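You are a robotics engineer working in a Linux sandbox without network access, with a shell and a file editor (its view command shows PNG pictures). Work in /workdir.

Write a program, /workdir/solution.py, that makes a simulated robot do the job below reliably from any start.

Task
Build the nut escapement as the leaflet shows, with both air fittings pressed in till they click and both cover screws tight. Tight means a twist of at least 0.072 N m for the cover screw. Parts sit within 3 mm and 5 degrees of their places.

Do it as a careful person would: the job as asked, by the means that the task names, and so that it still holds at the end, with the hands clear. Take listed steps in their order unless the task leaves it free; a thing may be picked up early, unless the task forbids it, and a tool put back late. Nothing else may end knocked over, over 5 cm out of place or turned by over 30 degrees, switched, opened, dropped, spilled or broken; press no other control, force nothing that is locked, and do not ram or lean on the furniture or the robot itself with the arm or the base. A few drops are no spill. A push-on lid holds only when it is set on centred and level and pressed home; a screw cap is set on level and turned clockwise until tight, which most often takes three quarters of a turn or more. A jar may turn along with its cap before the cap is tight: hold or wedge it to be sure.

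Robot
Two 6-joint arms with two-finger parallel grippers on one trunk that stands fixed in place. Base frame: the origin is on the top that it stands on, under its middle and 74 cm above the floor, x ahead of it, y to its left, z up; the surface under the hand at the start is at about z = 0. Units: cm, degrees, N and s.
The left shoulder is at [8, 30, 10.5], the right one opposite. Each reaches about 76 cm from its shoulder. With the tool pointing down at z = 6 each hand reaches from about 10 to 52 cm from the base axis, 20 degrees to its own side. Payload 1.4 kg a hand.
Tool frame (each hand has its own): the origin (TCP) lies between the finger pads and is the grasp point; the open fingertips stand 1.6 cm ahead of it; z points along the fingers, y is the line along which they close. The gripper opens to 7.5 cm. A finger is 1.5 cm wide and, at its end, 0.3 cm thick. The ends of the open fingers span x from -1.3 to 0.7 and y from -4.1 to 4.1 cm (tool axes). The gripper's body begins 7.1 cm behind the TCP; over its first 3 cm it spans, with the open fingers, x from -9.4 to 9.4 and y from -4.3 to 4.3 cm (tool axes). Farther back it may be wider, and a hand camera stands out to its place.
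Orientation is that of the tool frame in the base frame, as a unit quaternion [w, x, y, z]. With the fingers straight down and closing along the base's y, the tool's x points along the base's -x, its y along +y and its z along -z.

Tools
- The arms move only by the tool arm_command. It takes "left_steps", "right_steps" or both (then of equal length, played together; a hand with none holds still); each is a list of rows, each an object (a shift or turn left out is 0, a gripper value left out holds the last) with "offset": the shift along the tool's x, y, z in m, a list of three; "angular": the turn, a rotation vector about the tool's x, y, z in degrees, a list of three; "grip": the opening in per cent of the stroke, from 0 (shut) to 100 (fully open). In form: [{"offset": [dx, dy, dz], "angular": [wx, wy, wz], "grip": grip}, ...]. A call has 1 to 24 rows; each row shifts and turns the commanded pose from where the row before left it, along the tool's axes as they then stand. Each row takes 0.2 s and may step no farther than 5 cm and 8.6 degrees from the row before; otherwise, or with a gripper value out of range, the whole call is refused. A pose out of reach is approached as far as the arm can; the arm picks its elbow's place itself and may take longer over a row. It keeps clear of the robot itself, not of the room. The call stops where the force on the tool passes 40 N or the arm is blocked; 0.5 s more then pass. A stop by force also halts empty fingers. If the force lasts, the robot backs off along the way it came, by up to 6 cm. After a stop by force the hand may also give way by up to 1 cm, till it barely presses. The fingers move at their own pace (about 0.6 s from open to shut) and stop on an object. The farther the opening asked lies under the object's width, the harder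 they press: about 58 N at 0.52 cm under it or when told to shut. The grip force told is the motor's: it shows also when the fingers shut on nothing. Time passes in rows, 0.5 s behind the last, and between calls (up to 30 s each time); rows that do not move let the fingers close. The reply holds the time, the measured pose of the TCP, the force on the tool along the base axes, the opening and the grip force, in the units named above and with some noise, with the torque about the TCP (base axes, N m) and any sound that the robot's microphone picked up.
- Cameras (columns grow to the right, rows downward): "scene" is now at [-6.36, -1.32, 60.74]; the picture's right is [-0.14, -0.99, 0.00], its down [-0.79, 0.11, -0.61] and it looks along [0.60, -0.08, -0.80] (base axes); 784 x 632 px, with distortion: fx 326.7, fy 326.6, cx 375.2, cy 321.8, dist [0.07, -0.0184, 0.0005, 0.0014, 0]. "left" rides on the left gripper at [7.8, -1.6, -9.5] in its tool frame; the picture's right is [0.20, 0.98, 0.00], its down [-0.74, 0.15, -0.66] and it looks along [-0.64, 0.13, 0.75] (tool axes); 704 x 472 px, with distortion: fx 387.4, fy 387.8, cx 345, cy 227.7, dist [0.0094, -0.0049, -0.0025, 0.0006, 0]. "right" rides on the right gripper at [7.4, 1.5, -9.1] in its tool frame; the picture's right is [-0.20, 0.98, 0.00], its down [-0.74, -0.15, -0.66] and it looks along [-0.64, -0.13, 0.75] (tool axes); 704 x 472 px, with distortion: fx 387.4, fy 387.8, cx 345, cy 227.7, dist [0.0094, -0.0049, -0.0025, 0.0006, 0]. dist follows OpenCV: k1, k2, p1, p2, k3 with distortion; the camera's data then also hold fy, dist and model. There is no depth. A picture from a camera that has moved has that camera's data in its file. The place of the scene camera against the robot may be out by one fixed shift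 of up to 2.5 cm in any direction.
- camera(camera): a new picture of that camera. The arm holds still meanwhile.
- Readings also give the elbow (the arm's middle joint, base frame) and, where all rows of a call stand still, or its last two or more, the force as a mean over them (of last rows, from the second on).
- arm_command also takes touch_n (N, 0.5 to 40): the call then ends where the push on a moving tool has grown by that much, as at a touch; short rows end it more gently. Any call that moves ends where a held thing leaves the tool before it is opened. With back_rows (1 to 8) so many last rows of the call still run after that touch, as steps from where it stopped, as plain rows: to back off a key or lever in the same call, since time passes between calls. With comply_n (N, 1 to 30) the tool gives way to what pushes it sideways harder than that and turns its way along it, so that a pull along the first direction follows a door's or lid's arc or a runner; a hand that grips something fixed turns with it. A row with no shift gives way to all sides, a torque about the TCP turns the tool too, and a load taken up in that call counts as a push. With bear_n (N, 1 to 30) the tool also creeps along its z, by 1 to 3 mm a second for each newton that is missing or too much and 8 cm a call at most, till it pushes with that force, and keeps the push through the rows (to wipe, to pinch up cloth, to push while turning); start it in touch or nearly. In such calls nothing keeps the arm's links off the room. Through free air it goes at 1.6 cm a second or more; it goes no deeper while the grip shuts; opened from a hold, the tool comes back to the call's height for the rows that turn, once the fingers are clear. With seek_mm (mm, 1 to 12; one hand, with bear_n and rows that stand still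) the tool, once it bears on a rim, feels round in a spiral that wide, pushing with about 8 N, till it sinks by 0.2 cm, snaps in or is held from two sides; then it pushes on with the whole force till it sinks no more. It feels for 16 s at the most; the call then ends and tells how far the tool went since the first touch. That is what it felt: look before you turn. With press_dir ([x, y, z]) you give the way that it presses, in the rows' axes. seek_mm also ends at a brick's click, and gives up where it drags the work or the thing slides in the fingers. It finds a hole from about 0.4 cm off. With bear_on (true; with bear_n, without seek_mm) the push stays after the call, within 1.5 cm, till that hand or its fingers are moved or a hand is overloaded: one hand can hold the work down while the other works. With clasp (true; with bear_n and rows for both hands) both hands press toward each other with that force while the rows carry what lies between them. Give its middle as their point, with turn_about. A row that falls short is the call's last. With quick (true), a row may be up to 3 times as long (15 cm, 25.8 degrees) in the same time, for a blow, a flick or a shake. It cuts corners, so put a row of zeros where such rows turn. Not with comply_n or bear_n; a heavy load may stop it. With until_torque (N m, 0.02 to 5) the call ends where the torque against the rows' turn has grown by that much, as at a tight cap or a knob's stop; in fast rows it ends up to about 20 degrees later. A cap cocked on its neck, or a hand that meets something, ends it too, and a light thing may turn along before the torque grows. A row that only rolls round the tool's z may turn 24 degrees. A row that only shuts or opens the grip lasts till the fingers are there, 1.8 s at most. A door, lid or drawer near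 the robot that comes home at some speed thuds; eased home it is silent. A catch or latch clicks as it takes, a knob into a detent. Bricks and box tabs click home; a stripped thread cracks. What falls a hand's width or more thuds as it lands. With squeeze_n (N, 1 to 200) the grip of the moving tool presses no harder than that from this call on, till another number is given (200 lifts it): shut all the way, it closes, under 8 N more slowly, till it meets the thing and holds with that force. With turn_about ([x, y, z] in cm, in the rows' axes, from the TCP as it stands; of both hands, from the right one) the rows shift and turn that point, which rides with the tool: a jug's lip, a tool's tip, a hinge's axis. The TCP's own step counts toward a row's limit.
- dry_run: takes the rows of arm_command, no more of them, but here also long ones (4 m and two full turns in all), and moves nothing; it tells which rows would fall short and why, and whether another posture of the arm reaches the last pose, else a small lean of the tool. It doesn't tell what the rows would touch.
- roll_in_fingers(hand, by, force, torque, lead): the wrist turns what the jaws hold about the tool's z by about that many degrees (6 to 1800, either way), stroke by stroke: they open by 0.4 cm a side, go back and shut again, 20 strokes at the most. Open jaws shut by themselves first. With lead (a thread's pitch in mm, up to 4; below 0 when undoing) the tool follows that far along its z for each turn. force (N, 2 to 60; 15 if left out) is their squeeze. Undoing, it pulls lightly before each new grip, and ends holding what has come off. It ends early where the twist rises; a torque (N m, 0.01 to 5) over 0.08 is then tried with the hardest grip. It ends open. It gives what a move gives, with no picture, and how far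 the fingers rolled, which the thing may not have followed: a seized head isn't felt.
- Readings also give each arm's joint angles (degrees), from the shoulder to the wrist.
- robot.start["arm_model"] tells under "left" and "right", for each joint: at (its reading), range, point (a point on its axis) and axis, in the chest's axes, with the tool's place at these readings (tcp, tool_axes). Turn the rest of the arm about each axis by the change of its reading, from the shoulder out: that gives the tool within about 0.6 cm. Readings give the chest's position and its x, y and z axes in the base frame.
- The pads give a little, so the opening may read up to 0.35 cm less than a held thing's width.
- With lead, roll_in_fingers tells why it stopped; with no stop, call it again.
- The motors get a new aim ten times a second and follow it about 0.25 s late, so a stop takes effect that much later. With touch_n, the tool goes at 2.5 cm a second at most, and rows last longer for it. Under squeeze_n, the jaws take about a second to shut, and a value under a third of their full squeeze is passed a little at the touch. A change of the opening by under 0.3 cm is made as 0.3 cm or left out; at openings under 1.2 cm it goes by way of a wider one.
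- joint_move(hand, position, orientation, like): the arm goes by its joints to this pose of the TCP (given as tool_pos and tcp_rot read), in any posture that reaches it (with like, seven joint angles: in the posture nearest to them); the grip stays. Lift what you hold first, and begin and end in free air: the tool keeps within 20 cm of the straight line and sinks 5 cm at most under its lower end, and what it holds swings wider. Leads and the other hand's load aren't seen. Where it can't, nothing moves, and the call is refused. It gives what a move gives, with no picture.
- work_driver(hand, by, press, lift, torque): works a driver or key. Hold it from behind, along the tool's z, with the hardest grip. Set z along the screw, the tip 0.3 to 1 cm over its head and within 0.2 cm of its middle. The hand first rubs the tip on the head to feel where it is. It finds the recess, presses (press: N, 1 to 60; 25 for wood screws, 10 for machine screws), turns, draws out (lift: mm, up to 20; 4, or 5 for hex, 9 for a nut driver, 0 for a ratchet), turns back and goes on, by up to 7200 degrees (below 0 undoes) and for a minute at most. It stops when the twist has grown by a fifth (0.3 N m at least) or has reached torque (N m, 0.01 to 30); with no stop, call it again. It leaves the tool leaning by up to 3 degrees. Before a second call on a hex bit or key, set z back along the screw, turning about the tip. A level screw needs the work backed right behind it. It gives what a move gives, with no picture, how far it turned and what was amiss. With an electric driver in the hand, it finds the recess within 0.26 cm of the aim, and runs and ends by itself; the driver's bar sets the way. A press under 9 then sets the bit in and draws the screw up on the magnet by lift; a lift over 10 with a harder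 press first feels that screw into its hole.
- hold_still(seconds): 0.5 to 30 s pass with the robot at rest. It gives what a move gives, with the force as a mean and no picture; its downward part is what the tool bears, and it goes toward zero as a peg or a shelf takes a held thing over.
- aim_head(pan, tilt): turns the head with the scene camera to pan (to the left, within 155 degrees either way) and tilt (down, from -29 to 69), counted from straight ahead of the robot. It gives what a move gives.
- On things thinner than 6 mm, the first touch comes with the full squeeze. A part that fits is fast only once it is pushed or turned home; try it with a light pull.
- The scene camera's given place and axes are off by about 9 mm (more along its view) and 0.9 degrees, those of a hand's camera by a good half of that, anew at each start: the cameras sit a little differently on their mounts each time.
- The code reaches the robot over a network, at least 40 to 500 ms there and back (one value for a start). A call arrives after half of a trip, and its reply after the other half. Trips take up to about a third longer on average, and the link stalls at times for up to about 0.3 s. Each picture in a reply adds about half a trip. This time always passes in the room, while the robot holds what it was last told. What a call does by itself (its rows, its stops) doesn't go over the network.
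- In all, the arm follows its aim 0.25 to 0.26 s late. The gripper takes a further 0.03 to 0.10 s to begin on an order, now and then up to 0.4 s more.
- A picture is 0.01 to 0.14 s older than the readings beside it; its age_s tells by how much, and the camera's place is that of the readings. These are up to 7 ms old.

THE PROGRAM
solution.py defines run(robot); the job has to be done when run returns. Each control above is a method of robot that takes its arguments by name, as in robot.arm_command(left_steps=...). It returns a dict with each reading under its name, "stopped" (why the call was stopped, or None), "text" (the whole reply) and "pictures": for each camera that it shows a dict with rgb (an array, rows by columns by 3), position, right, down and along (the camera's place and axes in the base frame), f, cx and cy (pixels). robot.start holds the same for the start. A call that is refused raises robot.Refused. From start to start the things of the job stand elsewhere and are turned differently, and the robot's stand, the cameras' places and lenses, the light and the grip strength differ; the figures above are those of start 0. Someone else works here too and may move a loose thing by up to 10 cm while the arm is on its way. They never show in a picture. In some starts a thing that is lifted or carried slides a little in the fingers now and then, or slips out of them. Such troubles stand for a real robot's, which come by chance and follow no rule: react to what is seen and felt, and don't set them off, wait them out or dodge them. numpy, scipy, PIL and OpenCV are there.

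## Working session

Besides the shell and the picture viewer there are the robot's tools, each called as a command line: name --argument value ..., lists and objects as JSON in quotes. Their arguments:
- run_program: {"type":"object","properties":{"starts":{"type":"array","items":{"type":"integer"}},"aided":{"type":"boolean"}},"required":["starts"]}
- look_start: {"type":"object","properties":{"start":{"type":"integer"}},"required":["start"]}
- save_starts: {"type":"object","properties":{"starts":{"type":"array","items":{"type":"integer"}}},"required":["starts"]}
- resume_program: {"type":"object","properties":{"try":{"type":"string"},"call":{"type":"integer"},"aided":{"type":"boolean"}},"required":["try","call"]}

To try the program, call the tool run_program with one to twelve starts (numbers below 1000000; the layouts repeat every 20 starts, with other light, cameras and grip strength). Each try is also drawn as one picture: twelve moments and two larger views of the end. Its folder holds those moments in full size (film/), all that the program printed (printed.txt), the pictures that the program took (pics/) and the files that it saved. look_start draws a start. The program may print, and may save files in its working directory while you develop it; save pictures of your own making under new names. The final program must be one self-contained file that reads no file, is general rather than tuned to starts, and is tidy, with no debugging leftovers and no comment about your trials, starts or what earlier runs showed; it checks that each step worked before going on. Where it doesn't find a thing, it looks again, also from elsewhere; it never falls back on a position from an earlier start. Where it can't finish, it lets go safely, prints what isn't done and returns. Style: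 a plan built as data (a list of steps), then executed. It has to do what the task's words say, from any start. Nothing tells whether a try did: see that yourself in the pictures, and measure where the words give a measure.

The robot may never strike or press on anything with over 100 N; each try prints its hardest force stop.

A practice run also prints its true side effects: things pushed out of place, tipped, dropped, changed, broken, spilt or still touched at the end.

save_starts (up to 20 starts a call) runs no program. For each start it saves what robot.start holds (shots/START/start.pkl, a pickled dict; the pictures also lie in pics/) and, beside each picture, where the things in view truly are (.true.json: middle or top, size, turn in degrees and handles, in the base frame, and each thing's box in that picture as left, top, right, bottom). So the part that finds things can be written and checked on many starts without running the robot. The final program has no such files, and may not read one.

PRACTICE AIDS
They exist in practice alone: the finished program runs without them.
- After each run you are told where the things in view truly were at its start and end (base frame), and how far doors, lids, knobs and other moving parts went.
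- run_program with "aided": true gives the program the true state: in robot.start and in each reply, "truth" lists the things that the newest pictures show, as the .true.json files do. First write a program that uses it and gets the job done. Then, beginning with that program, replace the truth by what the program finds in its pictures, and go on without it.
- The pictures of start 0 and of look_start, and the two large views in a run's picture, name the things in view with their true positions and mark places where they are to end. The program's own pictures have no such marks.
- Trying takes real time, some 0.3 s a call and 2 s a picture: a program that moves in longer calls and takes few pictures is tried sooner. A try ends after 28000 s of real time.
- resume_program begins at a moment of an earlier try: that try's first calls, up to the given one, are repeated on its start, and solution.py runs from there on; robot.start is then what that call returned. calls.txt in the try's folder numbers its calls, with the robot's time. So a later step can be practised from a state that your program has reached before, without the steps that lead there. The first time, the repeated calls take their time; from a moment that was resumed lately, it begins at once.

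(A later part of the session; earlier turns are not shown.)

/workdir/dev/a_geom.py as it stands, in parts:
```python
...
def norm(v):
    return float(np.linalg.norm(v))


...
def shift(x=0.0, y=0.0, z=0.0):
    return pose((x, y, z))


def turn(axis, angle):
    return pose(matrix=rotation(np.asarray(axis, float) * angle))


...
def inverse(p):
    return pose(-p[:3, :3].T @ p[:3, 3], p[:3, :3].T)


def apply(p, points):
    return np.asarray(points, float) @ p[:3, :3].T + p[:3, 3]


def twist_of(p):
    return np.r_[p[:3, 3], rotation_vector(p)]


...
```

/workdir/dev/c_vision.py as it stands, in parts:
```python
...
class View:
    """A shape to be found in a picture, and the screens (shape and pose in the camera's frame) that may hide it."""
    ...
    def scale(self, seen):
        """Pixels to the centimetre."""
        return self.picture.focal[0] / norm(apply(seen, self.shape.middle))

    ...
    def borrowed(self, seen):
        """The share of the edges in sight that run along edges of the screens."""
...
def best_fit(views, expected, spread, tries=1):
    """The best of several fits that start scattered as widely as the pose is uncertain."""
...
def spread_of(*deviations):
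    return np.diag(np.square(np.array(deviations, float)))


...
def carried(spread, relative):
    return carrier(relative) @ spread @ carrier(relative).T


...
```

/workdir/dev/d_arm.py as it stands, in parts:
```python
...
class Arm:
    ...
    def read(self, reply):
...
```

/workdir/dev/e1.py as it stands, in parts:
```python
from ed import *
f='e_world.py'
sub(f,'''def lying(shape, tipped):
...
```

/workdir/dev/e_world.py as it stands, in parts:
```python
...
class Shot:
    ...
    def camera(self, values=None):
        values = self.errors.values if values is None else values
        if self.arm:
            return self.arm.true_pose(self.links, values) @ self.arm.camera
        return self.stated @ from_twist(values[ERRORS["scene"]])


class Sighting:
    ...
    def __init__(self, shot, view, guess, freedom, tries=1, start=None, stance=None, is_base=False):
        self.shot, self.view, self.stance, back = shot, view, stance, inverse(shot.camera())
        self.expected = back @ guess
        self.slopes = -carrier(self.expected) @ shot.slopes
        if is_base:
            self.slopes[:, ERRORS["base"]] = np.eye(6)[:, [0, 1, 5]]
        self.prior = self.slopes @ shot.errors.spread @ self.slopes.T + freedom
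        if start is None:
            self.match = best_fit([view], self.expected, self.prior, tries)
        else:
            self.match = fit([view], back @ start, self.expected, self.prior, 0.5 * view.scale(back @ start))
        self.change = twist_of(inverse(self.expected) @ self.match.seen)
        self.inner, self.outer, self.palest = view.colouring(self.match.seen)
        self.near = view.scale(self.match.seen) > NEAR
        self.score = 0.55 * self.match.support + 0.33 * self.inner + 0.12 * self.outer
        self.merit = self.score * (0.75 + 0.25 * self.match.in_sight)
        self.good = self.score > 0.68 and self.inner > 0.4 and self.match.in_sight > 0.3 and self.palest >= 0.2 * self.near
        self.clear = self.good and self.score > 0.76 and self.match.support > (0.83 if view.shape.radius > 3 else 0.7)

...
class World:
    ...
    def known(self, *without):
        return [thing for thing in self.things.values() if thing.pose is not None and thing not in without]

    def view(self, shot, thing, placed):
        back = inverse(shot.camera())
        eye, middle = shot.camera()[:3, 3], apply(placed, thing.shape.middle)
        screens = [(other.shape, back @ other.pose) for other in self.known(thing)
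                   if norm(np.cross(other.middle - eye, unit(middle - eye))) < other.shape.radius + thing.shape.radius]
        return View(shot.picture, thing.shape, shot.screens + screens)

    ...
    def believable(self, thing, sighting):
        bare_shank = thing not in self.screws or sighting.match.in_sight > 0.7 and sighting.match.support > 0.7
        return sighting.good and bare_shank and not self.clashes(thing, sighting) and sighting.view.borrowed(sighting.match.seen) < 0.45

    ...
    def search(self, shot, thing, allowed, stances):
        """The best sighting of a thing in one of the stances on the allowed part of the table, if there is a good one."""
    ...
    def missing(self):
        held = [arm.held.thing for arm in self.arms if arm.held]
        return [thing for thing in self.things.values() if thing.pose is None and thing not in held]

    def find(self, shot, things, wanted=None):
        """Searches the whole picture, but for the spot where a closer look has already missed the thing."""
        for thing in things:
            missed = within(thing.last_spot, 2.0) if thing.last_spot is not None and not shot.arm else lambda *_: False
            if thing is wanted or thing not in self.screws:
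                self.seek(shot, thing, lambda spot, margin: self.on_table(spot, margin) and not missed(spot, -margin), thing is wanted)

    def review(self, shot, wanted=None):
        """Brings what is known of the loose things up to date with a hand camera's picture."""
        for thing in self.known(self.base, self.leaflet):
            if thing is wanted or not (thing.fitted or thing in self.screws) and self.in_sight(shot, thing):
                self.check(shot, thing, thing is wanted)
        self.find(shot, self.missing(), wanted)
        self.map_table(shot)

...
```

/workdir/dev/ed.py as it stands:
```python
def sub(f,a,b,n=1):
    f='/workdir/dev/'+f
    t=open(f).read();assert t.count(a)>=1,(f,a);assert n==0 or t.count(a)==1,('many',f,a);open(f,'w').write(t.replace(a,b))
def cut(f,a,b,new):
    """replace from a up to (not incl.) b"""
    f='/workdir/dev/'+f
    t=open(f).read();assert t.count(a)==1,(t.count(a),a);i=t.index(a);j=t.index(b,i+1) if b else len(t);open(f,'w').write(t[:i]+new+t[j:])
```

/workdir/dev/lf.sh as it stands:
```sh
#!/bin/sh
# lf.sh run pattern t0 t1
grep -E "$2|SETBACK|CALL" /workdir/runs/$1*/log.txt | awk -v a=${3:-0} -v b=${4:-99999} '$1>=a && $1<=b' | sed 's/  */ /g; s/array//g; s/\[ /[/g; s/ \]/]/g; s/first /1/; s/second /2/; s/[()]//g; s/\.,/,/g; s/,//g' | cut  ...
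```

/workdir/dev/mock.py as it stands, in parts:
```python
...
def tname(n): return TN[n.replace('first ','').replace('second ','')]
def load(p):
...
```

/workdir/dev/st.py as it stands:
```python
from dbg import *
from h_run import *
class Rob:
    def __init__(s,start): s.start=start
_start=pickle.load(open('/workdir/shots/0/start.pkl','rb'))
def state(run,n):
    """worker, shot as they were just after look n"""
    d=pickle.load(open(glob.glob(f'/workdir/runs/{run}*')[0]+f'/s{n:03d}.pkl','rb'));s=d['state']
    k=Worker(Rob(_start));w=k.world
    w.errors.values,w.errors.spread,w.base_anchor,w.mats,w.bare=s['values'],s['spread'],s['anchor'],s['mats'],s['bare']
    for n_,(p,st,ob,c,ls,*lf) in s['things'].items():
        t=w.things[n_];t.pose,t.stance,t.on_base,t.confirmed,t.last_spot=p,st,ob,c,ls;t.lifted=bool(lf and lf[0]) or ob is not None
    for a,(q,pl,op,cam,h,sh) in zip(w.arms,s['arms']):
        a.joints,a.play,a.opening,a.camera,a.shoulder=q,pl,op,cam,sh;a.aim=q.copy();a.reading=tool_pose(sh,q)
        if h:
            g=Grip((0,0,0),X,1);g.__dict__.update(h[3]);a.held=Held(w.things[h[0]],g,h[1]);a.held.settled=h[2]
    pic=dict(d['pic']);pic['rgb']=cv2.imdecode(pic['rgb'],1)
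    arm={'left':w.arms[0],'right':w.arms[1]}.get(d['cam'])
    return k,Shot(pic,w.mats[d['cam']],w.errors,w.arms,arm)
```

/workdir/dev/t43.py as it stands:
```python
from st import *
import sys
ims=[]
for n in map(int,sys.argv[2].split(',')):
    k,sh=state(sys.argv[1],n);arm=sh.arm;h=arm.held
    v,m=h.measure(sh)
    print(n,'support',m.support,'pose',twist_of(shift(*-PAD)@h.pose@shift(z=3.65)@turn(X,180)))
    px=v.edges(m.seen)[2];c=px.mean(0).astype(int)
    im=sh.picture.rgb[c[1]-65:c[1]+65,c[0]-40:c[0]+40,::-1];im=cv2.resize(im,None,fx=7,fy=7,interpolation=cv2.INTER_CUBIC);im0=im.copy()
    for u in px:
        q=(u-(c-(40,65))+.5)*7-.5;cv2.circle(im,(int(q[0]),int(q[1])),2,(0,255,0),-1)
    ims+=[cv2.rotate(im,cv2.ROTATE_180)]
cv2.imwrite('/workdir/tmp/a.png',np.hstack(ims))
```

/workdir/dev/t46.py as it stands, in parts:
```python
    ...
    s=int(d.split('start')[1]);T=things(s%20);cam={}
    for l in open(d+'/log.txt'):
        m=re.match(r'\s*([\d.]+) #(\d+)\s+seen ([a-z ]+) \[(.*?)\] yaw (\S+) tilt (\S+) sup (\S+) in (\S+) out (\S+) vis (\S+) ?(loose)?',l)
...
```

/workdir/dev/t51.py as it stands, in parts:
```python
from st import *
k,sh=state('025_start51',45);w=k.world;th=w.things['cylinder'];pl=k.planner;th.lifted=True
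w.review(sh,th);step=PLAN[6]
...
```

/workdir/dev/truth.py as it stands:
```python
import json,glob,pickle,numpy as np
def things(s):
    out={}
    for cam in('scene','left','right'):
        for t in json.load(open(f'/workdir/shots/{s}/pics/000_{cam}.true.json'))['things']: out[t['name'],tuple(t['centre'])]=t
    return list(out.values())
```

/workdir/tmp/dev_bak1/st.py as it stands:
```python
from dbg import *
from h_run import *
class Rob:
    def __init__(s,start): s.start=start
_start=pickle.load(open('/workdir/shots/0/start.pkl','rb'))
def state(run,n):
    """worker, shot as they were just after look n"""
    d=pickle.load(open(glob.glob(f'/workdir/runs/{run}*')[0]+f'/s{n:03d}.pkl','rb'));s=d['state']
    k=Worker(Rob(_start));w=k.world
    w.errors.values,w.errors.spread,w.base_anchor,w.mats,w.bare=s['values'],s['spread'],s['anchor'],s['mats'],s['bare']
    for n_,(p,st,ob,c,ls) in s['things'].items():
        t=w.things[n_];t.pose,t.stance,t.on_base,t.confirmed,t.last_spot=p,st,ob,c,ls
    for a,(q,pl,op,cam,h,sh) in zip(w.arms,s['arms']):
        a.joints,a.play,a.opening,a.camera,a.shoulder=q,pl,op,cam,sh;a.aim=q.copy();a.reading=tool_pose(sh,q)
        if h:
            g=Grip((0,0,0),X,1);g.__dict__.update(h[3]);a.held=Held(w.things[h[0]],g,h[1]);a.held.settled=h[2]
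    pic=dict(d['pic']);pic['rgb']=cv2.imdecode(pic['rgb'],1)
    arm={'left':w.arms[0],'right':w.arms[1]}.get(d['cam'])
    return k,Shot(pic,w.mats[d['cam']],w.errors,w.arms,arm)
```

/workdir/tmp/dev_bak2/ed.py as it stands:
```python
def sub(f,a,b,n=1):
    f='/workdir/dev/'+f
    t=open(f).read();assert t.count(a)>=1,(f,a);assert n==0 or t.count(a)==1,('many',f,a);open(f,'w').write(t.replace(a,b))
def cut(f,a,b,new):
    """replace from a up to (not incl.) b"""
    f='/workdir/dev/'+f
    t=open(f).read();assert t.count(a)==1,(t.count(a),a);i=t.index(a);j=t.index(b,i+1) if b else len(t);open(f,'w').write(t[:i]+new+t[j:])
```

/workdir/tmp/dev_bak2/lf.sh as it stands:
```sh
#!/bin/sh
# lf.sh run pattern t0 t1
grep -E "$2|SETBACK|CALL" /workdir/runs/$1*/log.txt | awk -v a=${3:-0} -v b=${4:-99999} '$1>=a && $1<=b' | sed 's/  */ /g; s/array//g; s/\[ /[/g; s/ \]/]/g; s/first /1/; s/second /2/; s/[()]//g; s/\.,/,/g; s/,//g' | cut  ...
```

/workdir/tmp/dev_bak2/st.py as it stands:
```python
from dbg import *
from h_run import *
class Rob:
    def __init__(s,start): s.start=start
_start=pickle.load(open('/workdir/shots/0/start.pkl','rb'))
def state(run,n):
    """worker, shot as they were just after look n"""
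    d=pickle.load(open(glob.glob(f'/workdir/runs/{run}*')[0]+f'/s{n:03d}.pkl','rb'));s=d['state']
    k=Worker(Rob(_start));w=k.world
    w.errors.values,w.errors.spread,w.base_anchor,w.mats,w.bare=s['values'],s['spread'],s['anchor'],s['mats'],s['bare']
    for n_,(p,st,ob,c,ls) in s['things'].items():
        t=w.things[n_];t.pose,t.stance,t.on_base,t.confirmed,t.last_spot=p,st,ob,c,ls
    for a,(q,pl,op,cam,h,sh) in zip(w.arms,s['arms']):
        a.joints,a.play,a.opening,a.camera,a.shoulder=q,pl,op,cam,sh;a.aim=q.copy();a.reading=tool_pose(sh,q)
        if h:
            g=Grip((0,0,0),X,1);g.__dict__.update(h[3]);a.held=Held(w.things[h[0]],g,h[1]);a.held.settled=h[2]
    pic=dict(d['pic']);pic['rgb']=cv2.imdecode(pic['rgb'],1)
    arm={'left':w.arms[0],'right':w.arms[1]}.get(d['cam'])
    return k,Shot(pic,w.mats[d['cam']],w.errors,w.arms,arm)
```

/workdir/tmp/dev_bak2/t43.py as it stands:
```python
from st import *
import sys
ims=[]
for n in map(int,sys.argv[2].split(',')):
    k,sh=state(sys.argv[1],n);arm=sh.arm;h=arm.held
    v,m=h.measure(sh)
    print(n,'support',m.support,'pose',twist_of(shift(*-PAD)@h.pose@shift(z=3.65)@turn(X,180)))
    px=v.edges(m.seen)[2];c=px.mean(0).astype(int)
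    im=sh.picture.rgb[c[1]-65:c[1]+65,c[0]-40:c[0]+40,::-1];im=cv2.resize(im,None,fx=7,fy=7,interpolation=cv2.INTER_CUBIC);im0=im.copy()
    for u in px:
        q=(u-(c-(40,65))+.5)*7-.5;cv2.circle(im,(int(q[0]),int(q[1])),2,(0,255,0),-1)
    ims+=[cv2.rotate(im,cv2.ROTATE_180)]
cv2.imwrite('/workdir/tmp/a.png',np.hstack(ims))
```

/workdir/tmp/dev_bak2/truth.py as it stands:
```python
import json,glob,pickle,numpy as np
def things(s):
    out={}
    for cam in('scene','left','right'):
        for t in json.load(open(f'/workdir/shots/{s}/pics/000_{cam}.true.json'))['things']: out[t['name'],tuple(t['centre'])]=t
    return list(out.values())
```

```bash
cd /workdir/dev; cat > t53.py <<'EOF'
# replay the looks up to the plate step with the new world; list sightings with truth
from st import *
from truth import things
from mock import tname
import sys,re
out=[]
for run in sys.argv[1].split(','):
    d=glob.glob(f'/workdir/runs/025_start{run}')[0];T=things(int(run)%20);L=open(d+'/log.txt').read()
    ns=sorted({int(m) for m in re.findall(r'#(\d+)   seen (?!leaf)',L)});last=int(re.search(r'#(\d+) (CLOSE_ON|SETBACK)',L).group(1))
    sc=[n for n in range(1,12) if pickle.load(open(d+f'/s{n:03d}.pkl','rb'))['cam']=='scene'][-1]
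    k0,sh0=state('025_start'+run,sc);k1,_=state('025_start'+run,ns[0]+1);w=k1.world
    for t in w.known(w.base): t.pose=None
    sh0.errors=w.errors;oa=w.accept;acc=[];w.accept=lambda t,s:(acc.append((t,s)),oa(t,s))
    w.find(sh0,w.missing());print(run,'scene missing',[t.name for t in w.missing()])
    for n in range(ns[0]+1,last+1):
        k,sh=state('025_start'+run,n)
        if sh.arm and n in ns:
            w.errors.values,w.errors.spread=k.world.errors.values,k.world.errors.spread;sh.errors=sh.arm.errors=w.errors
            w.review(sh,None)
    print(run,'then missing',[t.name for t in w.missing()])
    for t,s in acc:
        c=apply(s.pose,t.shape.middle);e=min([norm((c-x['centre'])[:2]) for x in T if x['name']==tname(t.name)] or [-1])
        out.append((run,0,bool(s.shot.arm),t.name.split()[-1],e,s.view.scale(s.match.seen),s.match.support,s.inner,s.outer,s.palest,s.match.in_sight,s.view.borrowed(s.match.seen),s.stance is None,c))
pickle.dump(out,open(f'/workdir/tmp/s53_{sys.argv[1][:2]}.pkl','wb'))
EOF
cat > t54.py <<'EOF'
import pickle,numpy as np
np.set_printoptions(suppress=True,precision=2,linewidth=200)
o=sum([pickle.load(open(f'/workdir/tmp/s53_{k}.pkl','rb')) for k in(40,52)],[])
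print(len(o))
for r in o:
    if r[4]>2.5 or r[4]<0: print('FALSE' if r[4]>0 else '?',r[0],r[2:4],np.array(r[4:12]),r[12],r[13].round())
for nm in('fitting','sensor','cylinder','cover'):
  for arm in(False,True):
    a=np.array([(r[5],r[9]) for r in o if r[3]==nm and r[2]==arm and 0<=r[4]<2.5 and r[5]<11])
    if len(a): print(nm,arm,len(a),np.sort(a[:,1])[:8])
EOF
python3 t53.py 40,42,44,47,50,51 > /tmp/a.txt 2>&1 & python3 t53.py 52,53,55,56,57,59 > /tmp/b.txt 2>&1; wait; cat /tmp/a.txt /tmp/b.txt | cut -c1-150 | grep -v "\[\]"|tail -30; python3 t54.py | grep -v leaflet | head -50
```

```text
42 scene missing ['plate rest']
42 then missing ['plate rest']
44 scene missing ['plate rest']
44 then missing ['plate rest']
47 scene missing ['cover', 'plate rest']
47 then missing ['plate rest']
50 scene missing ['cover rest']
50 then missing ['cover rest']
51 scene missing ['cover']
51 then missing ['cover']
53 scene missing ['plate', 'first rail', 'second rail', 'cover', 'plate rest']
57 scene missing ['plate rest']
288
? 40 (False, 'driver') [-1.    3.94  0.87  0.82  0.93  0.67  0.97  0.  ] False [48.  1.  1.]
? 40 (False, 'cylinder') [-1.    3.97  0.9   0.85  0.98  0.63  0.96  0.  ] False [ 25. -45.   1.]
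? 42 (False, 'driver') [-1.    4.14  0.89  0.76  1.    0.56  0.96  0.  ] False [45. -4.  2.]
FALSE 42 (False, 'rest') [12.08  4.3   0.92  0.99  0.56  0.99  0.47  0.42] False [34. 21.  1.]
? 44 (False, 'holder') [-1.    3.79  0.93  0.82  0.98  0.82  1.    0.  ] False [ 49. -10.   1.]
FALSE 44 (False, 'cylinder') [2.52 3.89 0.87 0.78 0.97 0.4  1.   0.  ] False [ 38. -28.   1.]
? 47 (False, 'driver') [-1.    3.84  0.91  0.75  0.98  0.57  1.    0.  ] False [48. -6.  2.]
? 50 (False, 'driver') [-1.    4.2   0.86  0.76  1.    0.62  0.96  0.  ] False [45. -2.  2.]
? 51 (False, 'plate') [-1.    4.33  0.94  0.81  0.98  0.81  0.46  0.  ] False [19. 40.  2.]
FALSE 51 (False, 'rest') [3.23 4.28 0.92 0.93 0.75 0.93 0.4  0.  ] False [21. 39.  1.]
? 51 (True, 'plate') [-1.   16.18  0.94  0.96  0.98  0.96  0.66  0.01] False [19. 41.  2.]
? 51 (True, 'plate') [-1.   22.31  0.94  0.94  0.99  0.94  0.69  0.  ] False [19. 41.  2.]
? 52 (False, 'driver') [-1.    4.13  0.88  0.78  0.99  0.63  0.96  0.  ] False [47. -3.  2.]
? 52 (False, 'rest') [-1.    4.94  0.9   0.87  0.97  0.87  0.38  0.05] False [18. 13.  0.]
? 53 (False, 'stand') [-1.    4.13  0.94  0.93  0.98  0.93  1.    0.  ] False [38. -2.  1.]
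? 53 (False, 'holder') [-1.    3.83  0.93  0.9   0.94  0.9   1.    0.  ] False [47. -1.  1.]
FALSE 53 (True, 'rail') [ 4.54 14.37  0.95  0.84  0.97  0.84  0.52  0.  ] False [28. 46.  2.]
FALSE 53 (True, 'rail') [ 4.67 18.55  0.95  0.79  0.99  0.79  0.71  0.01] False [29. 46.  2.]
? 55 (False, 'driver') [-1.    4.    0.85  0.76  0.99  0.62  0.97  0.  ] False [45.  3.  2.]
? 56 (False, 'driver') [-1.    4.15  0.9   0.8   0.92  0.62  0.96  0.  ] False [43. -4.  2.]
? 57 (False, 'driver') [-1.    4.96  0.89  0.81  0.85  0.71  0.97  0.  ] False [49.  9.  2.]
? 59 (False, 'driver') [-1.    4.9   0.8   0.82  0.99  0.66  0.99  0.  ] False [44. -1.  2.]
fitting False 24 [0.06 0.07 0.07 0.07 0.1  0.13 0.17 0.18]
sensor False 12 [0.24 0.25 0.27 0.28 0.3  0.31 0.31 0.31]
cylinder False 10 [0.34 0.35 0.36 0.39 0.41 0.44 0.48 0.5 ]
cover False 9 [0.09 0.1  0.2  0.24 0.28 0.34 0.36 0.5 ]
```

```bash
cd /workdir/dev; python3 - <<'EOF'
from ed import *
sub('e_world.py','''        self.good = self.score > 0.68 and self.inner > 0.4 and self.match.in_sight > 0.3 and self.palest >= 0.2 * self.near
''','''        coloured = self.inner > 0.4 and (not shot.arm or self.palest > (0.2 if self.near else 0.1))
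        self.good = self.score > 0.68 and self.match.in_sight > 0.3 and coloured
''')
EOF
sh lf.sh 025_start59 "second fitting|plan|CLOSE_ON|SET_DOWN|closed" 528 800 140 | head -30;  python3 t50.py 025_start59 2fitting 57,58,60,61,62,63,70,73 LF
```

```text
 528.6 #56 plan 2fitting 'right' [0.  0.  1.9] 'tilt 30' [-9 10 134 66 -3 3.] False [35.18 -50.32 0.52]
 534.3 #57 seen 2fitting [15.7 -29.61 0.52] yaw 69 tilt 88 sup 0.93 in 0.85 out 0.99 vis 0.95 
 534.3 #57 plan 2fitting 'right' [0.  0.  1.9] 'tilt 30' [-10 10 134 66 -3 4.] False [18.46 -20.28 0.52]
 534.3 #57 CLOSE_ON
 538.5 #58 seen 2fitting [15.69 -29.64 0.45] yaw 70 tilt 88 sup 0.92 in 0.86 out 1.00 vis 0.95 
 549.6 #58 closed 1.13 1.28
 549.6 #58 SET_DOWN
 560.5 #59 held 2fitting [0.07 -0.09 -0. -2.62 -0.31 -1.99] sup 0.85 n 70 open 1.13 true err [0.06 0.17 -0.32] tilt 90.7/89
 569.4 #59 plan 2fitting 'left' [0.  0.  1.9] 'tilt 40' [-75 30 98 18 -4 -6.] True None
 581.9 #60 seen 2fitting [18.81 -19.31 0.53] yaw 154 tilt 88 sup 0.73 in 0.80 out 0.99 vis 0.96 
 581.9 #60 plan 2fitting 'right' [0.  0.  1.6] 'tilt 10' [50 1 131 57 3 -20.] False [12. -10.36 0.52]
 598.2 #61 seen 2fitting [18.61 -19.45 0.55] yaw 151 tilt 88 sup 0.77 in 0.87 out 0.99 vis 1.00 
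 598.2 #61 plan 2fitting 'right' [0.  0.  1.6] 'tilt 10' [49 1 131 57 3 -17.] False [12. -10.36 0.52]
 598.2 #61 CLOSE_ON
 602.6 #62 seen 2fitting [18.52 -19.37 0.55] yaw 149 tilt 88 sup 0.76 in 0.84 out 0.99 vis 1.00 
 613.8 #62 closed 1.1 1.28
 613.8 #62 SET_DOWN
 632.4 #63 held 2fitting [-0.11 -0.02 0. -8.82 0.92 -1.23] sup 0.88 n 79 open 1.1 true err [0.17 0.15 0.12] tilt 63.7/62
 653.0 #63 plan 2fitting 'left' [0.  0.  1.9] 'tilt 40' [-76 8 128 10 8 8.] True None
 669.3 #64 forget 2fitting
 669.3 #64 seen 2fitting [22.27 -6.2 2.78] yaw 61 tilt 110 sup 0.70 in 0.80 out 0.35 vis 0.92 loose
 669.3 #64 plan 2fitting None True None
 686.9 #65 seen 2fitting [22.99 -4.17 5.46] yaw 173 tilt 93 sup 0.70 in 0.80 out 0.90 vis 1.00 loose
 686.9 #65 plan 2fitting 'left' [0.  0.  1.9] 'tilt 50' [-52 -1 131 13 28 29.] True None
 702.2 #66 seen 2fitting [24.08 -4.88 4.04] yaw 15 tilt 91 sup 0.72 in 0.86 out 0.28 vis 0.91 loose
 702.2 #66 plan 2fitting 'right' [0.  0.  1.6] 'tilt 11' [66 11 108 54 10 -33.] False [27.18 -19.68 0.52]
 719.5 #67 seen 2fitting [26.51 -4.61 5.74] yaw -180 tilt 92 sup 0.67 in 0.82 out 0.60 vis 1.00 loose
 719.5 #67 plan 2fitting 'left' [0.  0.  1.9] 'tilt 50' [-46 6 122 19 34 30.] True None
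 735.5 #68 seen 2fitting [29.41 -5.86 4.07] yaw -74 tilt 93 sup 0.77 in 0.75 out 0.56 vis 0.95 loose
 735.5 #68 plan 2fitting 'left' [0.  0.  1.6] 'tilt 22' [-49 21 98 44 2 -61.] False [12.46 -10.28 0.52]
57 r [ 15.7 -29.6   0.5] tilt 88 sup 0.92 in 0.85 pal 0.64 vis 0.95 bor 0.00  others [] 0s
58 r [ 15.7 -29.6   0.5] tilt 88 sup 0.92 in 0.86 pal 0.56 vis 0.95 bor 0.00  others [] 0s
60 l [ 18.8 -19.3   0.5] tilt 88 sup 0.73 in 0.80 pal 0.74 vis 0.96 bor 0.00  others ['stan'] 1s
61 r [ 18.6 -19.4   0.6] tilt 88 sup 0.77 in 0.87 pal 0.79 vis 1.00 bor 0.00  others ['stan', 'hold'] 0s
62 r [ 18.5 -19.4   0.5] tilt 88 sup 0.76 in 0.84 pal 0.76 vis 1.00 bor 0.00  others [] 0s
63 r none others ['sens'] 0s
70 r [ 28.4 -35.3   0.5] tilt 88 sup 0.91 in 0.74 pal 0.39 vis 0.95 bor 0.00  others ['driv'] 2s
73 r [ 28.5 -35.4   0.5] tilt 88 sup 0.86 in 0.76 pal 0.37 vis 1.00 bor 0.02  others ['stan', 'hold'] 1s
```

```bash
cd /workdir/dev; for r in 40 42 44 52; do echo "== $r"; sh lf.sh 025_start$r "seen (first|second) screw|CLOSE_ON|closed" 0 9999 70 | awk 'f||/screw/{f=1;print}' | awk '{print $2,$3,$4,$5,$6,$7}' | head -14 | tr '\n' ';' | cut -c1-600; echo; done
```

```text
== 40
#70 seen 1screw [42.24 -31.11 1.13];#71 seen 1screw [42.22 -31.18 0.81];#72 seen 1screw [44.18 -32.41 3.21];#73 seen 1screw [44.69 -30.78 2.93];#74 seen 1screw [44.08 -33.19 1.24];#74 SETBACK no grasp fits the;#75 seen 1screw [42.15 -31.1 1.32];#76 seen 1screw [44.25 -32.47 3.1];#77 seen 1screw [45.44 -30.76 2.7];#78 seen 1screw [44.06 -33.23 1.38];#78 SETBACK no grasp fits the;#79 seen 1screw [42.08 -31.07 1.42];#80 seen 1screw [42.55 -31.46 2.38];#81 seen 1screw [42.35 -31.03 0.7];

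== 42
#105 seen 1screw [47.19 -26.32 2.37];#105 CLOSE_ON    ;#106 seen 1screw [47.19 -26.2 2.38];#106 closed 0.76 0.88  ;#120 seen 2screw [45.96 -21.21 1.39];#121 seen 2screw [45.95 -21.25 0.96];#122 seen 2screw [46.38 -21.24 0.64];#123 seen 2screw [48.03 -20.33 3.09];#123 SETBACK no grasp fits the;#124 seen 2screw [46.12 -21.29 0.61];#125 seen 2screw [45.68 -20.8 3.43];#126 seen 2screw [48.48 -20.81 2.71];#127 seen 2screw [48.04 -20.36 3.14];#128 seen 2screw [50.07 -20.23 3.37];

== 44
#83 seen 1screw [48.81 -13.12 2.35];#83 CLOSE_ON    ;#84 seen 1screw [48.69 -13.03 2.35];#84 closed 0.78 0.88  ;#110 seen 2screw [45.35 -9.47 2.96];#111 seen 2screw [45.46 -9.4 3.05];#112 seen 2screw [45.78 -9.06 0.67];#113 seen 2screw [45.89 -9.05 0.66];#114 seen 2screw [45.94 -10.47 1.76];#114 SETBACK no grasp fits the;#115 seen 2screw [45.78 -9.02 0.8];#116 seen 2screw [45.82 -8.99 1.];#117 seen 2screw [45.93 -10.19 1.6];#117 SETBACK no grasp fits the;

== 52
#76 seen 1screw [48.52 -30.97 2.37];#76 CLOSE_ON    ;#77 seen 1screw [48.85 -30.99 2.37];#77 closed 0.78 0.88  ;#102 seen 2screw [48.77 -26.5 2.37];#102 CLOSE_ON    ;#103 seen 2screw [48.85 -26.43 2.38];#103 closed 0.78 0.88  ;#111 SETBACK the 2screw doesn't go;#119 SETBACK the 2screw doesn't go;#127 SETBACK the 2screw doesn't go;#135 SETBACK the 2screw doesn't go;#144 SETBACK the 2screw doesn't go;
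```

```bash
cd /workdir/dev; (python3 t50.py 025_start40 1screw 70,71,72,73,74,88 FP; python3 t50.py 025_start42 1screw 105,106 P; python3 t50.py 025_start42 2screw 120,121,122,123 FP) >/tmp/a.txt 2>&1 & (python3 t50.py 025_start44 1screw 83,84 P;  python3 t50.py 025_start52 1screw 76,77 P; python3 t50.py 025_start52 2screw 102,103 P; python3 t50.py 025_start44 2screw 110,111,112,113,114 FP) > /tmp/b.txt 2>&1; wait; cat /tmp/a.txt /tmp/b.txt | sed -E 's/\[0.0, 0.0, 3.65\], \[[^]]*\],//'| cut -c1-150
```

```text
70 r [ 44.2 -30.9   2.4] tilt 0 holder | ('r',  10, True) others ['hold', 'sens', 'hold'] 2s
71 r [ 44.2 -30.9   2.4] tilt 0 holder | ('r',  10, True) others ['stan', 'hold', 'sens', 'hold'] 2s
72 r [ 44.3 -30.9   2.4] tilt 0 holder | ('r',  10, True) others ['stan', 'hold', 'hold'] 2s
73 r [ 44.1 -30.8   2.4] tilt 0 holder | ('r',  10, True) others ['hold', 'hold'] 2s
74 r [ 44.4 -30.9   2.4] tilt 0 holder | ('r',  10, True) others ['stan', 'hold', 'sens', 'hold'] 1s
88 r [48.2 -5.5  0.3] tilt 87 sup 0.79 in 0.95 pal 0.95 vis 1.00 bor 0.00  | ('r',  40, True) others ['sens'] 1s
105 r [ 47.2 -26.3   2.4] tilt 0 holder | ('r',  10, True) others ['hold', 'hold'] 1s
106 r [ 47.1 -26.2   2.4] tilt 0 holder | ('r',  10, True) others ['hold', 'hold'] 1s
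120 r [ 48.1 -22.    2.4] tilt 0 holder | ('r',  10, True) others ['hold', 'hold'] 1s
121 r [ 48.  -21.9   2.4] tilt 0 holder | ('r',  10, True) others ['driv', 'stan', 'hold', 'hold'] 2s
122 r [ 48.1 -21.9   2.4] tilt 0 holder | ('r',  10, True) others ['stan', 'hold', 'hold'] 1s
123 r [ 48.1 -21.9   2.4] tilt 0 holder | ('r',  10, True) others ['driv', 'stan', 'hold', 'hold'] 2s
83 r [ 48.8 -13.1   2.4] tilt 0 holder | ('r',  20, True) others ['stan', 'hold', 'hold'] 1s
84 r [ 48.7 -12.9   2.4] tilt 0 holder | ('r',  20, True) others ['stan', 'hold', 'hold'] 1s
76 r [ 48.5 -31.    2.4] tilt 0 holder | ('r',  10, True) others ['hold', 'hold'] 2s
77 r [ 48.5 -30.9   2.4] tilt 0 holder | ('r',  10, True) others ['hold', 'hold'] 1s
102 r [ 48.8 -26.5   2.4] tilt 0 holder | ('r',  10, True) others ['hold', 'hold'] 2s
103 r [ 48.7 -26.4   2.4] tilt 0 holder | ('r',  10, True) others ['hold', 'hold'] 2s
110 r [48.  -9.4  2.4] tilt 0 holder | ('r',  30, True) others ['hold', 'hold'] 1s
111 r [47.9 -9.2  2.4] tilt 0 holder | ('r',  30, True) others ['stan', 'hold', 'hold'] 1s
112 r [47.8 -9.2  2.4] tilt 0 holder | ('r',  30, True) others ['stan', 'hold', 'hold'] 1s
113 r [47.9 -9.2  2.4] tilt 0 holder | ('r',  30, True) others ['stan', 'hold', 'hold'] 1s
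114 r [54.8 17.8  0.2] tilt 87 sup 0.74 in 0.82 pal 0.82 vis 0.90 bor 0.00  | None others ['stan', 'hold', 'sens', 'hold'] 1s
```

```bash
cd /workdir/dev; python3 t50.py 025_start40 1screw 88 F >/dev/null; cp ../tmp/a.png ../tmp/b.png; python3 t50.py 025_start44 2screw 114 F > /dev/null; python3 -c "
import cv2,numpy as np
cv2.imwrite('../tmp/a.png',np.hstack([cv2.imread('../tmp/a.png'),cv2.imread('../tmp/b.png')]))"
```

```text
(no output)
```

View /workdir/tmp/a.png

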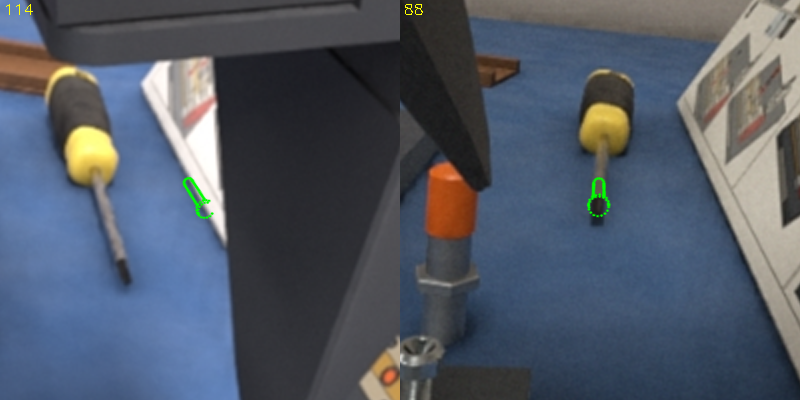

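```bash
cd /workdir/dev; python3 - <<'EOF'
from ed import *
sub('e_world.py','''thing not in self.screws or sighting.match.in_sight > 0.7 and sighting.match.support > 0.7''','''thing not in self.screws or sighting.near and sighting.match.in_sight > 0.7 and sighting.match.support > 0.78''')
EOF
sh lf.sh 025_start52 "held second screw" 0 9999 130 | sed -n '1,14p'; python3 t43.py 025_start52 104,105,106,110,113,120
```

```text
 123.8 #18 CALL arm_command stopped in row 5 right hand: the held thing left the tool; the commanded pose is now the measured one 
 123.8 #18 SETBACK the 1rail slipped out of the fingers
 466.5 #54 CALL arm_command None | ['heard: snap']
 481.6 #57 SETBACK the 2fitting has moved
 604.7 #69 CALL arm_command None | ['heard: snap']
1234.2 #104 held 2screw [-0.01 -0.05 -0.03 0.98 1.43 -0.2] sup 0.87 n 62 open 0.78 true err [-0.14 0.29 -0.11] tilt 2.0/10
1239.2 #105 held 2screw [-0.01 -0.05 -0.03 0.96 1.5 -0.2] sup 0.88 n 62 open 0.78 true err [-0.11 0.28 -0.1] tilt 0.8/7
1271.8 #106 held 2screw [-0.02 -0.04 -0.03 0.96 0.89 -0.17] sup 0.88 n 62 open 0.78 true err [-0.18 0.33 0.01] tilt 1.9/7
1279.3 #107 held 2screw [-0.01 -0.04 -0.02 0.97 1.48 -0.21] sup 0.89 n 62 open 0.78 true err [-0.07 0.28 -0.07] tilt 1.0/8
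1314.0 #108 held 2screw [-0.02 -0.04 -0.03 0.83 0.71 -0.15] sup 0.87 n 62 open 0.78 true err [-0.18 0.26 -0.04] tilt 2.0/8
1319.1 #109 held 2screw [-0. -0.04 -0.02 0.88 1.82 -0.2] sup 0.87 n 62 open 0.78 true err [-0.09 0.21 -0.13] tilt 0.8/9
1350.6 #110 held 2screw [-0.01 -0.04 -0.03 0.76 1.72 -0.16] sup 0.88 n 62 open 0.78 true err [-0.18 0.23 -0.02] tilt 1.3/7
1354.5 #111 held 2screw [-0.01 -0.04 -0.03 0.8 1.65 -0.16] sup 0.87 n 62 open 0.78 true err [-0.11 0.32 -0.01] tilt 0.9/8
1359.1 #111 SETBACK the 2screw doesn't go in
104 support 0.8430643954738354 pose [ 0.07 -0.05  0.02  9.16  7.25 89.59]
105 support 0.814850551959904 pose [ 0.07 -0.05  0.01  9.08  7.23 89.65]
106 support 0.8463834360381299 pose [ 0.07 -0.04  0.01  9.17  7.51 89.64]
110 support 0.8630638574541435 pose [ 0.08 -0.04  0.01  9.64  8.28 89.6 ]
113 support 0.7702512424823972 pose [ 0.08 -0.04  0.01  9.21  8.23 89.69]
120 support 0.8296494071628174 pose [ 0.07 -0.03  0.03  8.94  8.48 89.39]
```

View /workdir/tmp/a.png

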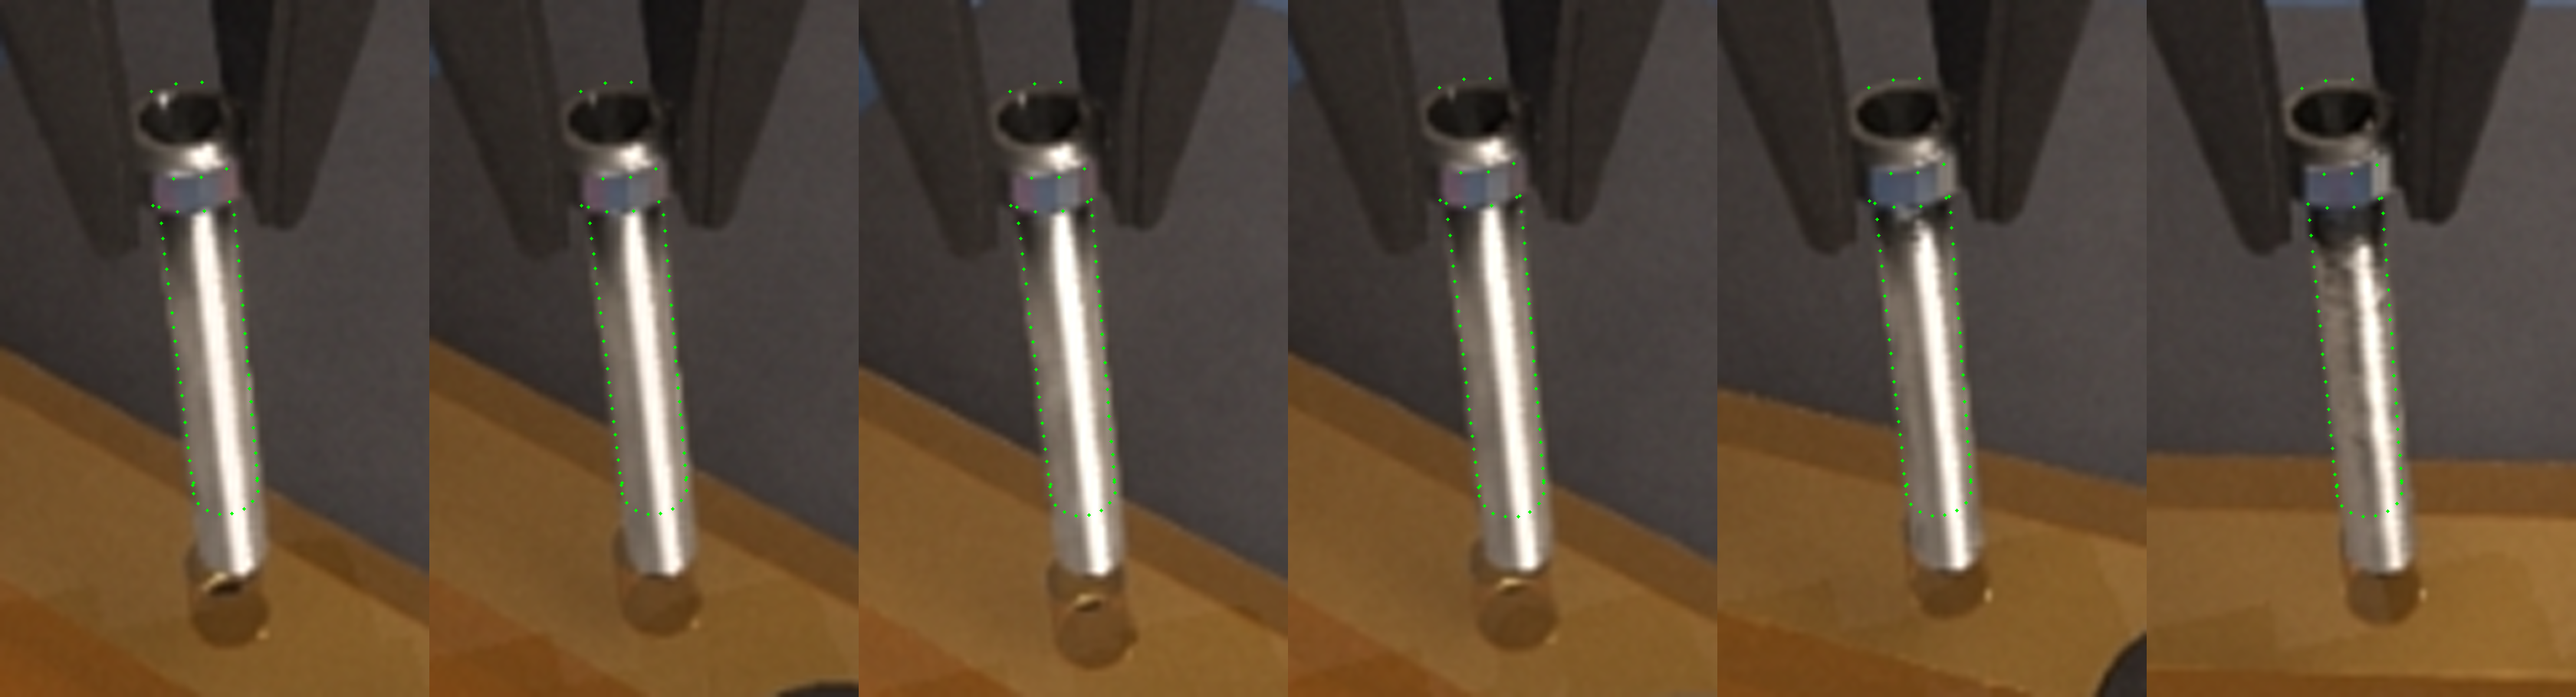

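```bash
cd /workdir/dev; cat > t55.py <<'EOF'
from st import *
import sys,re
for run in sys.argv[2].split(','):
  L=open(glob.glob(f'/workdir/runs/{run}*')[0]+'/log.txt').read();last=-9
  for m in re.finditer(r'#(\d+)   held [a-z ]*'+sys.argv[1]+r'.*?(true err.*)?$',L,re.M):
    n=int(m.group(1))
    if n-last<int(sys.argv[3]): continue
    last=n;k,sh=state(run,n);h=sh.arm.held
    view,back=View(sh.picture,h.thing.shape,sh.screens[:1]),inverse(sh.arm.camera);fp=shift(*-PAD)@h.settled
    rolling=spread_of(0,0,0,0,0,8.0*(h.thing.period<=60));m0=best_fit([view],back@h.settled,carried(h.FIRM,fp)+rolling)
    sw=[fit([view],back@shift(*PAD)@turn(Y,a)@fp,back@h.settled,carried(h.SLID,fp)+rolling,2.5) for a in range(-24,25,4)]
    ang=lambda s:twist_of(shift(*-PAD)@sh.arm.camera@s.seen@inverse(fp))
    b=max(sw,key=lambda e:e.support*e.count**.25)
    print(run[-2:],n,'firm %.2f n%d %.1f'%(m0.support,m0.count,ang(m0)[4]),'best %.2f n%d'%(b.support,b.count),ang(b)[[0,2,4]],(m.group(2) or '')[9:].replace('  ',' '))
EOF
python3 t55.py screw 025_start52,025_start42,025_start44 2 | cut -c1-120
```

```text
52 78 firm 0.72 n56 0.2 best 0.83 n57 [-0.08  0.34  3.2 ] [-0.24 0.36 0.03] tilt 0.4/2
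52 80 firm 0.75 n53 -0.9 best 0.83 n59 [0.18 0.02 7.08] [-0.2  0.33 -0.01] tilt 2.0/3
52 82 firm 0.68 n53 -0.9 best 0.82 n60 [ 0.1   0.03 17.97] [-0.22 0.25 -0.06] tilt 1.1/2
52 84 firm 0.75 n55 0.8 best 0.82 n55 [-0.14  0.4   3.98] [ 0.05 -0.01 0.02] tilt 2.1/1
52 104 firm 0.84 n62 0.4 best 0.90 n61 [ 0.05 -0.05  8.54] [-0.14 0.29 -0.11] tilt 2.0/10
52 106 firm 0.85 n62 0.5 best 0.90 n61 [ 0.06 -0.07  8.15] [-0.18 0.33 0.01] tilt 1.9/7
52 108 firm 0.81 n62 0.5 best 0.91 n61 [ 0.03 -0.01  8.52] [-0.18 0.26 -0.04] tilt 2.0/8
52 110 firm 0.86 n62 1.3 best 0.91 n61 [ 0.04 -0.03  8.44] [-0.18 0.23 -0.02] tilt 1.3/7
52 112 firm 0.84 n62 -0.2 best 0.90 n61 [ 0.05 -0.06  8.33] [-0.09 0.36 -0.05] tilt 1.3/8
52 114 firm 0.81 n61 0.7 best 0.90 n61 [ 0.05 -0.06  8.39] [-0.16 0.3 -0.03] tilt 1.2/8
52 116 firm 0.81 n61 1.0 best 0.91 n61 [ 0.04 -0.04  8.76] [-0.1  0.39 -0.04] tilt 1.0/9
52 118 firm 0.74 n61 0.8 best 0.87 n55 [ -0.18   0.37 -21.81] [-0.12 0.36 -0.03] tilt 0.9/9
52 120 firm 0.83 n61 1.0 best 0.88 n62 [-0.09  0.16  9.56] [ 0.03 0.41 -0.03] tilt 0.5/10
52 122 firm 0.85 n61 1.0 best 0.87 n59 [  0.05   0.09 -13.63] [-0.04 0.4 -0.05] tilt 0.8/9
52 124 firm 0.83 n61 1.2 best 0.89 n59 [  0.04   0.11 -14.94] [-0.01 0.33 -0.01] tilt 0.9/9
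52 126 firm 0.81 n61 0.2 best 0.90 n57 [ -0.06   0.22 -18.42] [-0.01 0.43 -0.04] tilt 1.0/10
52 128 firm 0.82 n61 2.3 best 0.94 n61 [ 0.21 -0.31  8.18] [-0.19 0.16 -0.04] tilt 1.6/10
52 130 firm 0.81 n61 2.4 best 0.93 n61 [ 0.19 -0.31  8.38] [-0.21 0.16 -0. ] tilt 0.9/8
52 132 firm 0.82 n61 2.3 best 0.94 n61 [ 0.2  -0.32  8.34] [-0.27 0.09 -0.06] tilt 1.8/7
52 134 firm 0.82 n61 1.1 best 0.94 n61 [ 0.2  -0.31  8.52] [-0.28 0.05 -0.07] tilt 0.3/9
52 136 firm 0.82 n61 0.7 best 0.88 n63 [-0.08  0.13 10.16] [ 0.09 0.46 -0.11] tilt 0.4/10
52 138 firm 0.84 n61 1.3 best 0.92 n63 [-0.09  0.15 10.22] [ 0.09 0.46 -0.13] tilt 1.2/10
52 140 firm 0.87 n61 1.0 best 0.91 n63 [-0.03  0.07 10.08] [ 0.07 0.46 -0.15] tilt 0.7/10
52 142 firm 0.86 n61 2.1 best 0.92 n63 [-0.08  0.13 10.52] [ 0.08 0.32 -0.11] tilt 0.8/10
52 144 firm 0.89 n61 0.9 best 0.92 n63 [-0.09  0.15 10.67] [0.09 0.48 0. ] tilt 2.6/8
42 107 firm 0.92 n63 -0.1 best 0.92 n63 [-0.01  0.14  0.01] [0.  0.12 0.07] tilt 0.7/2
44 85 firm 0.85 n35 0.6 best 0.86 n35 [ 0.1  -0.01  0.44] [-0.03 -0.04 -0.09] tilt 0.8/2
```

```bash
cd /workdir/dev; sh lf.sh 025_start52 "held|height|base|host" 690 825 135 | grep -v "^ *[0-9.]* #[0-9]* host" | cut -c1-125 | head -42; python3 t43.py 025_start52 78,80,82,84,118,126 >/dev/null; python3 -c "
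import cv2;a=cv2.imread('../tmp/a.png');cv2.imwrite('../tmp/a.png',cv2.resize(a,None,fx=.55,fy=.55,interpolation=cv2.INTER_AREA))"
```

```text
 693.1 #79 held 1screw [-0.03 0.01 -0.01 -0.05 -0.15 0.02] sup 0.79 n 56 open 0.78 true err [-0.29 0.26 0.02] tilt 0.9/2
 693.1 #79 base [-0.1 -0.08 -0.02 -0.14 0.19 0.07] sup 0.90 in 0.94 out 0.83 vis 0.15 n 99 sd [0.012 0.016 0.022]
 702.4 #79 height 2.97 off [0.08 0.06 2.97 -0.28 -0.23 -0.29] lag [0.24 2.13 0.4 0.36 -0.2 0.36] F [-0.8 -1.7 5.8]
 705.5 #79 height 3.03 off [0.02 0.01 3.03 -0.38 0.02 -0.58] lag [0.22 2.08 -0.63 0.34 0.68 0.37] F [-1.9 -3.8 2.]
 715.6 #79 height 2.99 off [0.07 0.02 2.99 0.12 -0.71 0.23] lag [-0.09 2.01 -0.18 -0.03 -0.23 -0.36] F [-2.9 -3.6 2.3]
 725.8 #79 height 2.99 off [-0.02 0.34 2.99 -0.15 -0.55 -0.28] lag [-0.12 1.85 0.4 0.16 0.55 0.4] F [-1.5 -1.4 5.1]
 727.0 #80 held 1screw [0.02 -0.02 -0.01 -0.3 -0.74 0.09] sup 0.77 n 53 open 0.78 true err [-0.2 0.33 -0.01] tilt 2.0/3
 727.0 #80 base [-0.08 0.01 -0.01 -0.05 0.15 0.11] sup 0.90 in 0.93 out 0.83 vis 0.16 n 102 sd [0.012 0.017 0.022]
 733.3 #81 held 1screw [-0. -0.02 -0.02 -0.28 -0.22 0.07] sup 0.78 n 53 open 0.78 true err [-0.17 0.21 0.03] tilt 0.3/1
 733.3 #81 base [-0.05 -0.04 -0.01 -0.06 0.03 0.09] sup 0.90 in 0.94 out 0.83 vis 0.15 n 96 sd [0.014 0.016 0.021]
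 735.6 #81 height 2.98 off [-0.02 0.03 2.98 0.57 0.29 0.42] lag [0.28 1.86 -0.35 0.37 -0.46 -0.3] F [-2.1 -3.9 1.8]
 743.3 #81 height 2.96 off [0.08 0.09 2.96 0.06 -0.71 -0.03] lag [-0.14 2.01 0.33 0.57 0.69 0.42] F [-1.7 -1.3 3.]
 753.4 #81 height 2.95 off [-0. 0.17 2.95 0.15 -0.66 -0.06] lag [-0.08 2.15 0.19 0.44 -0.25 -0.31] F [-2.8 -2.4 3.6]
 762.3 #81 height 2.98 off [0.04 -0.21 2.98 0.57 0.11 -0.41] lag [0.26 1.42 -0.24 -0.28 0.53 0.38] F [-3.1 -4. 0.5]
 763.5 #82 held 1screw [0.03 -0.02 -0. -0.34 -0.47 0.07] sup 0.76 n 53 open 0.78 true err [-0.22 0.25 -0.06] tilt 1.1/2
 763.5 #82 base [-0.07 -0.03 -0.03 -0.09 0.09 0.02] sup 0.91 in 0.94 out 0.75 vis 0.12 n 75 sd [0.046 0.027 0.036]
 767.2 #83 held 1screw [0.02 -0.03 -0.01 -0.35 -0.21 0.09] sup 0.77 n 54 open 0.78 true err [-0.14 0.38 -0.03] tilt 0.4/2
 767.2 #83 base [0.01 0.1 0. 0.11 -0.03 0.01] sup 0.90 in 0.94 out 0.83 vis 0.15 n 99 sd [0.014 0.016 0.021]
 771.8 #83 height 3.00 off [-0.07 0.08 3. 0.13 -0.15 -0.08] lag [-0.23 2.29 0.43 -0.75 0.57 -0.28] F [-1.5 -0.8 5.7]
 781.9 #83 height 2.97 off [0.14 -0.11 2.97 -0.21 -0.69 -0.17] lag [-0.15 2.2 0.41 -0.84 -0.07 -0.47] F [-3.8 -3.1 3.9]
 790.8 #83 height 2.98 off [-0.05 -0.02 2.98 -0.41 -0.22 -0.18] lag [-0.19 2.35 0.34 -0.84 -0.16 0.37] F [-2.8 -3.2 5.]
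 801.0 #83 height 2.95 off [-0.12 -0.05 2.95 -0.43 -0.1 0.34] lag [-0.2 2.34 0.32 -1.09 -0.19 -0.5] F [-3.8 -3.8 3.6]
 802.1 #84 held 1screw [0.36 -0.01 -0.1 -0.87 -1.08 0.16] sup 0.87 n 59 open 0.78 true err [0.05 -0.01 0.02] tilt 2.1/1
 802.1 #84 base [-0.06 -0.01 -0. -0.05 0.09 0.04] sup 0.91 in 0.93 out 0.75 vis 0.14 n 92 sd [0.015 0.017 0.022]
 809.5 #85 held 1screw [0.36 -0.01 -0.11 -0.99 -1.06 0.17] sup 0.88 n 61 open 0.78 true err [0.03 0.02 0.03] tilt 0.7/1
 809.5 #85 base [-0.05 0.06 0.03 0.1 0.05 0.09] sup 0.91 in 0.93 out 0.75 vis 0.12 n 75 sd [0.042 0.025 0.033]
 815.3 #85 height 2.37 off [0.04 0.17 2.37 1.25 0.49 0.57] lag [0.19 1.26 -0.68 0.52 0.58 -0.4] F [-1.7 -3.2 -0.4]
 816.7 #85 height 1.14 off [0. -0.06 1.14 -0.18 -0.16 -0.01] lag [-0.4 -1.06 0.76 -1.15 -0.25 0.41] F [2.7 3.1 1.4]
 818.0 #85 height 0.28 off [0. -0.05 0.28 -0.07 0.08 -0.3] lag [0.35 1.22 0.69 -1.04 0.54 0.04] F [0.9 -0.4 2.]
 819.2 #85 height -0.23 off [0.11 0.02 -0.23 0.12 -0.26 0.09] lag [-0.54 1.16 0.62 -1.06 -0.13 -0.69] F [-0.2 0.8 2.6]
 823.1 #86 base [-0.05 -0.01 -0.01 -0.06 0.08 0.03] sup 0.90 in 0.94 out 0.92 vis 0.16 n 103 sd [0.015 0.017 0.02]
```

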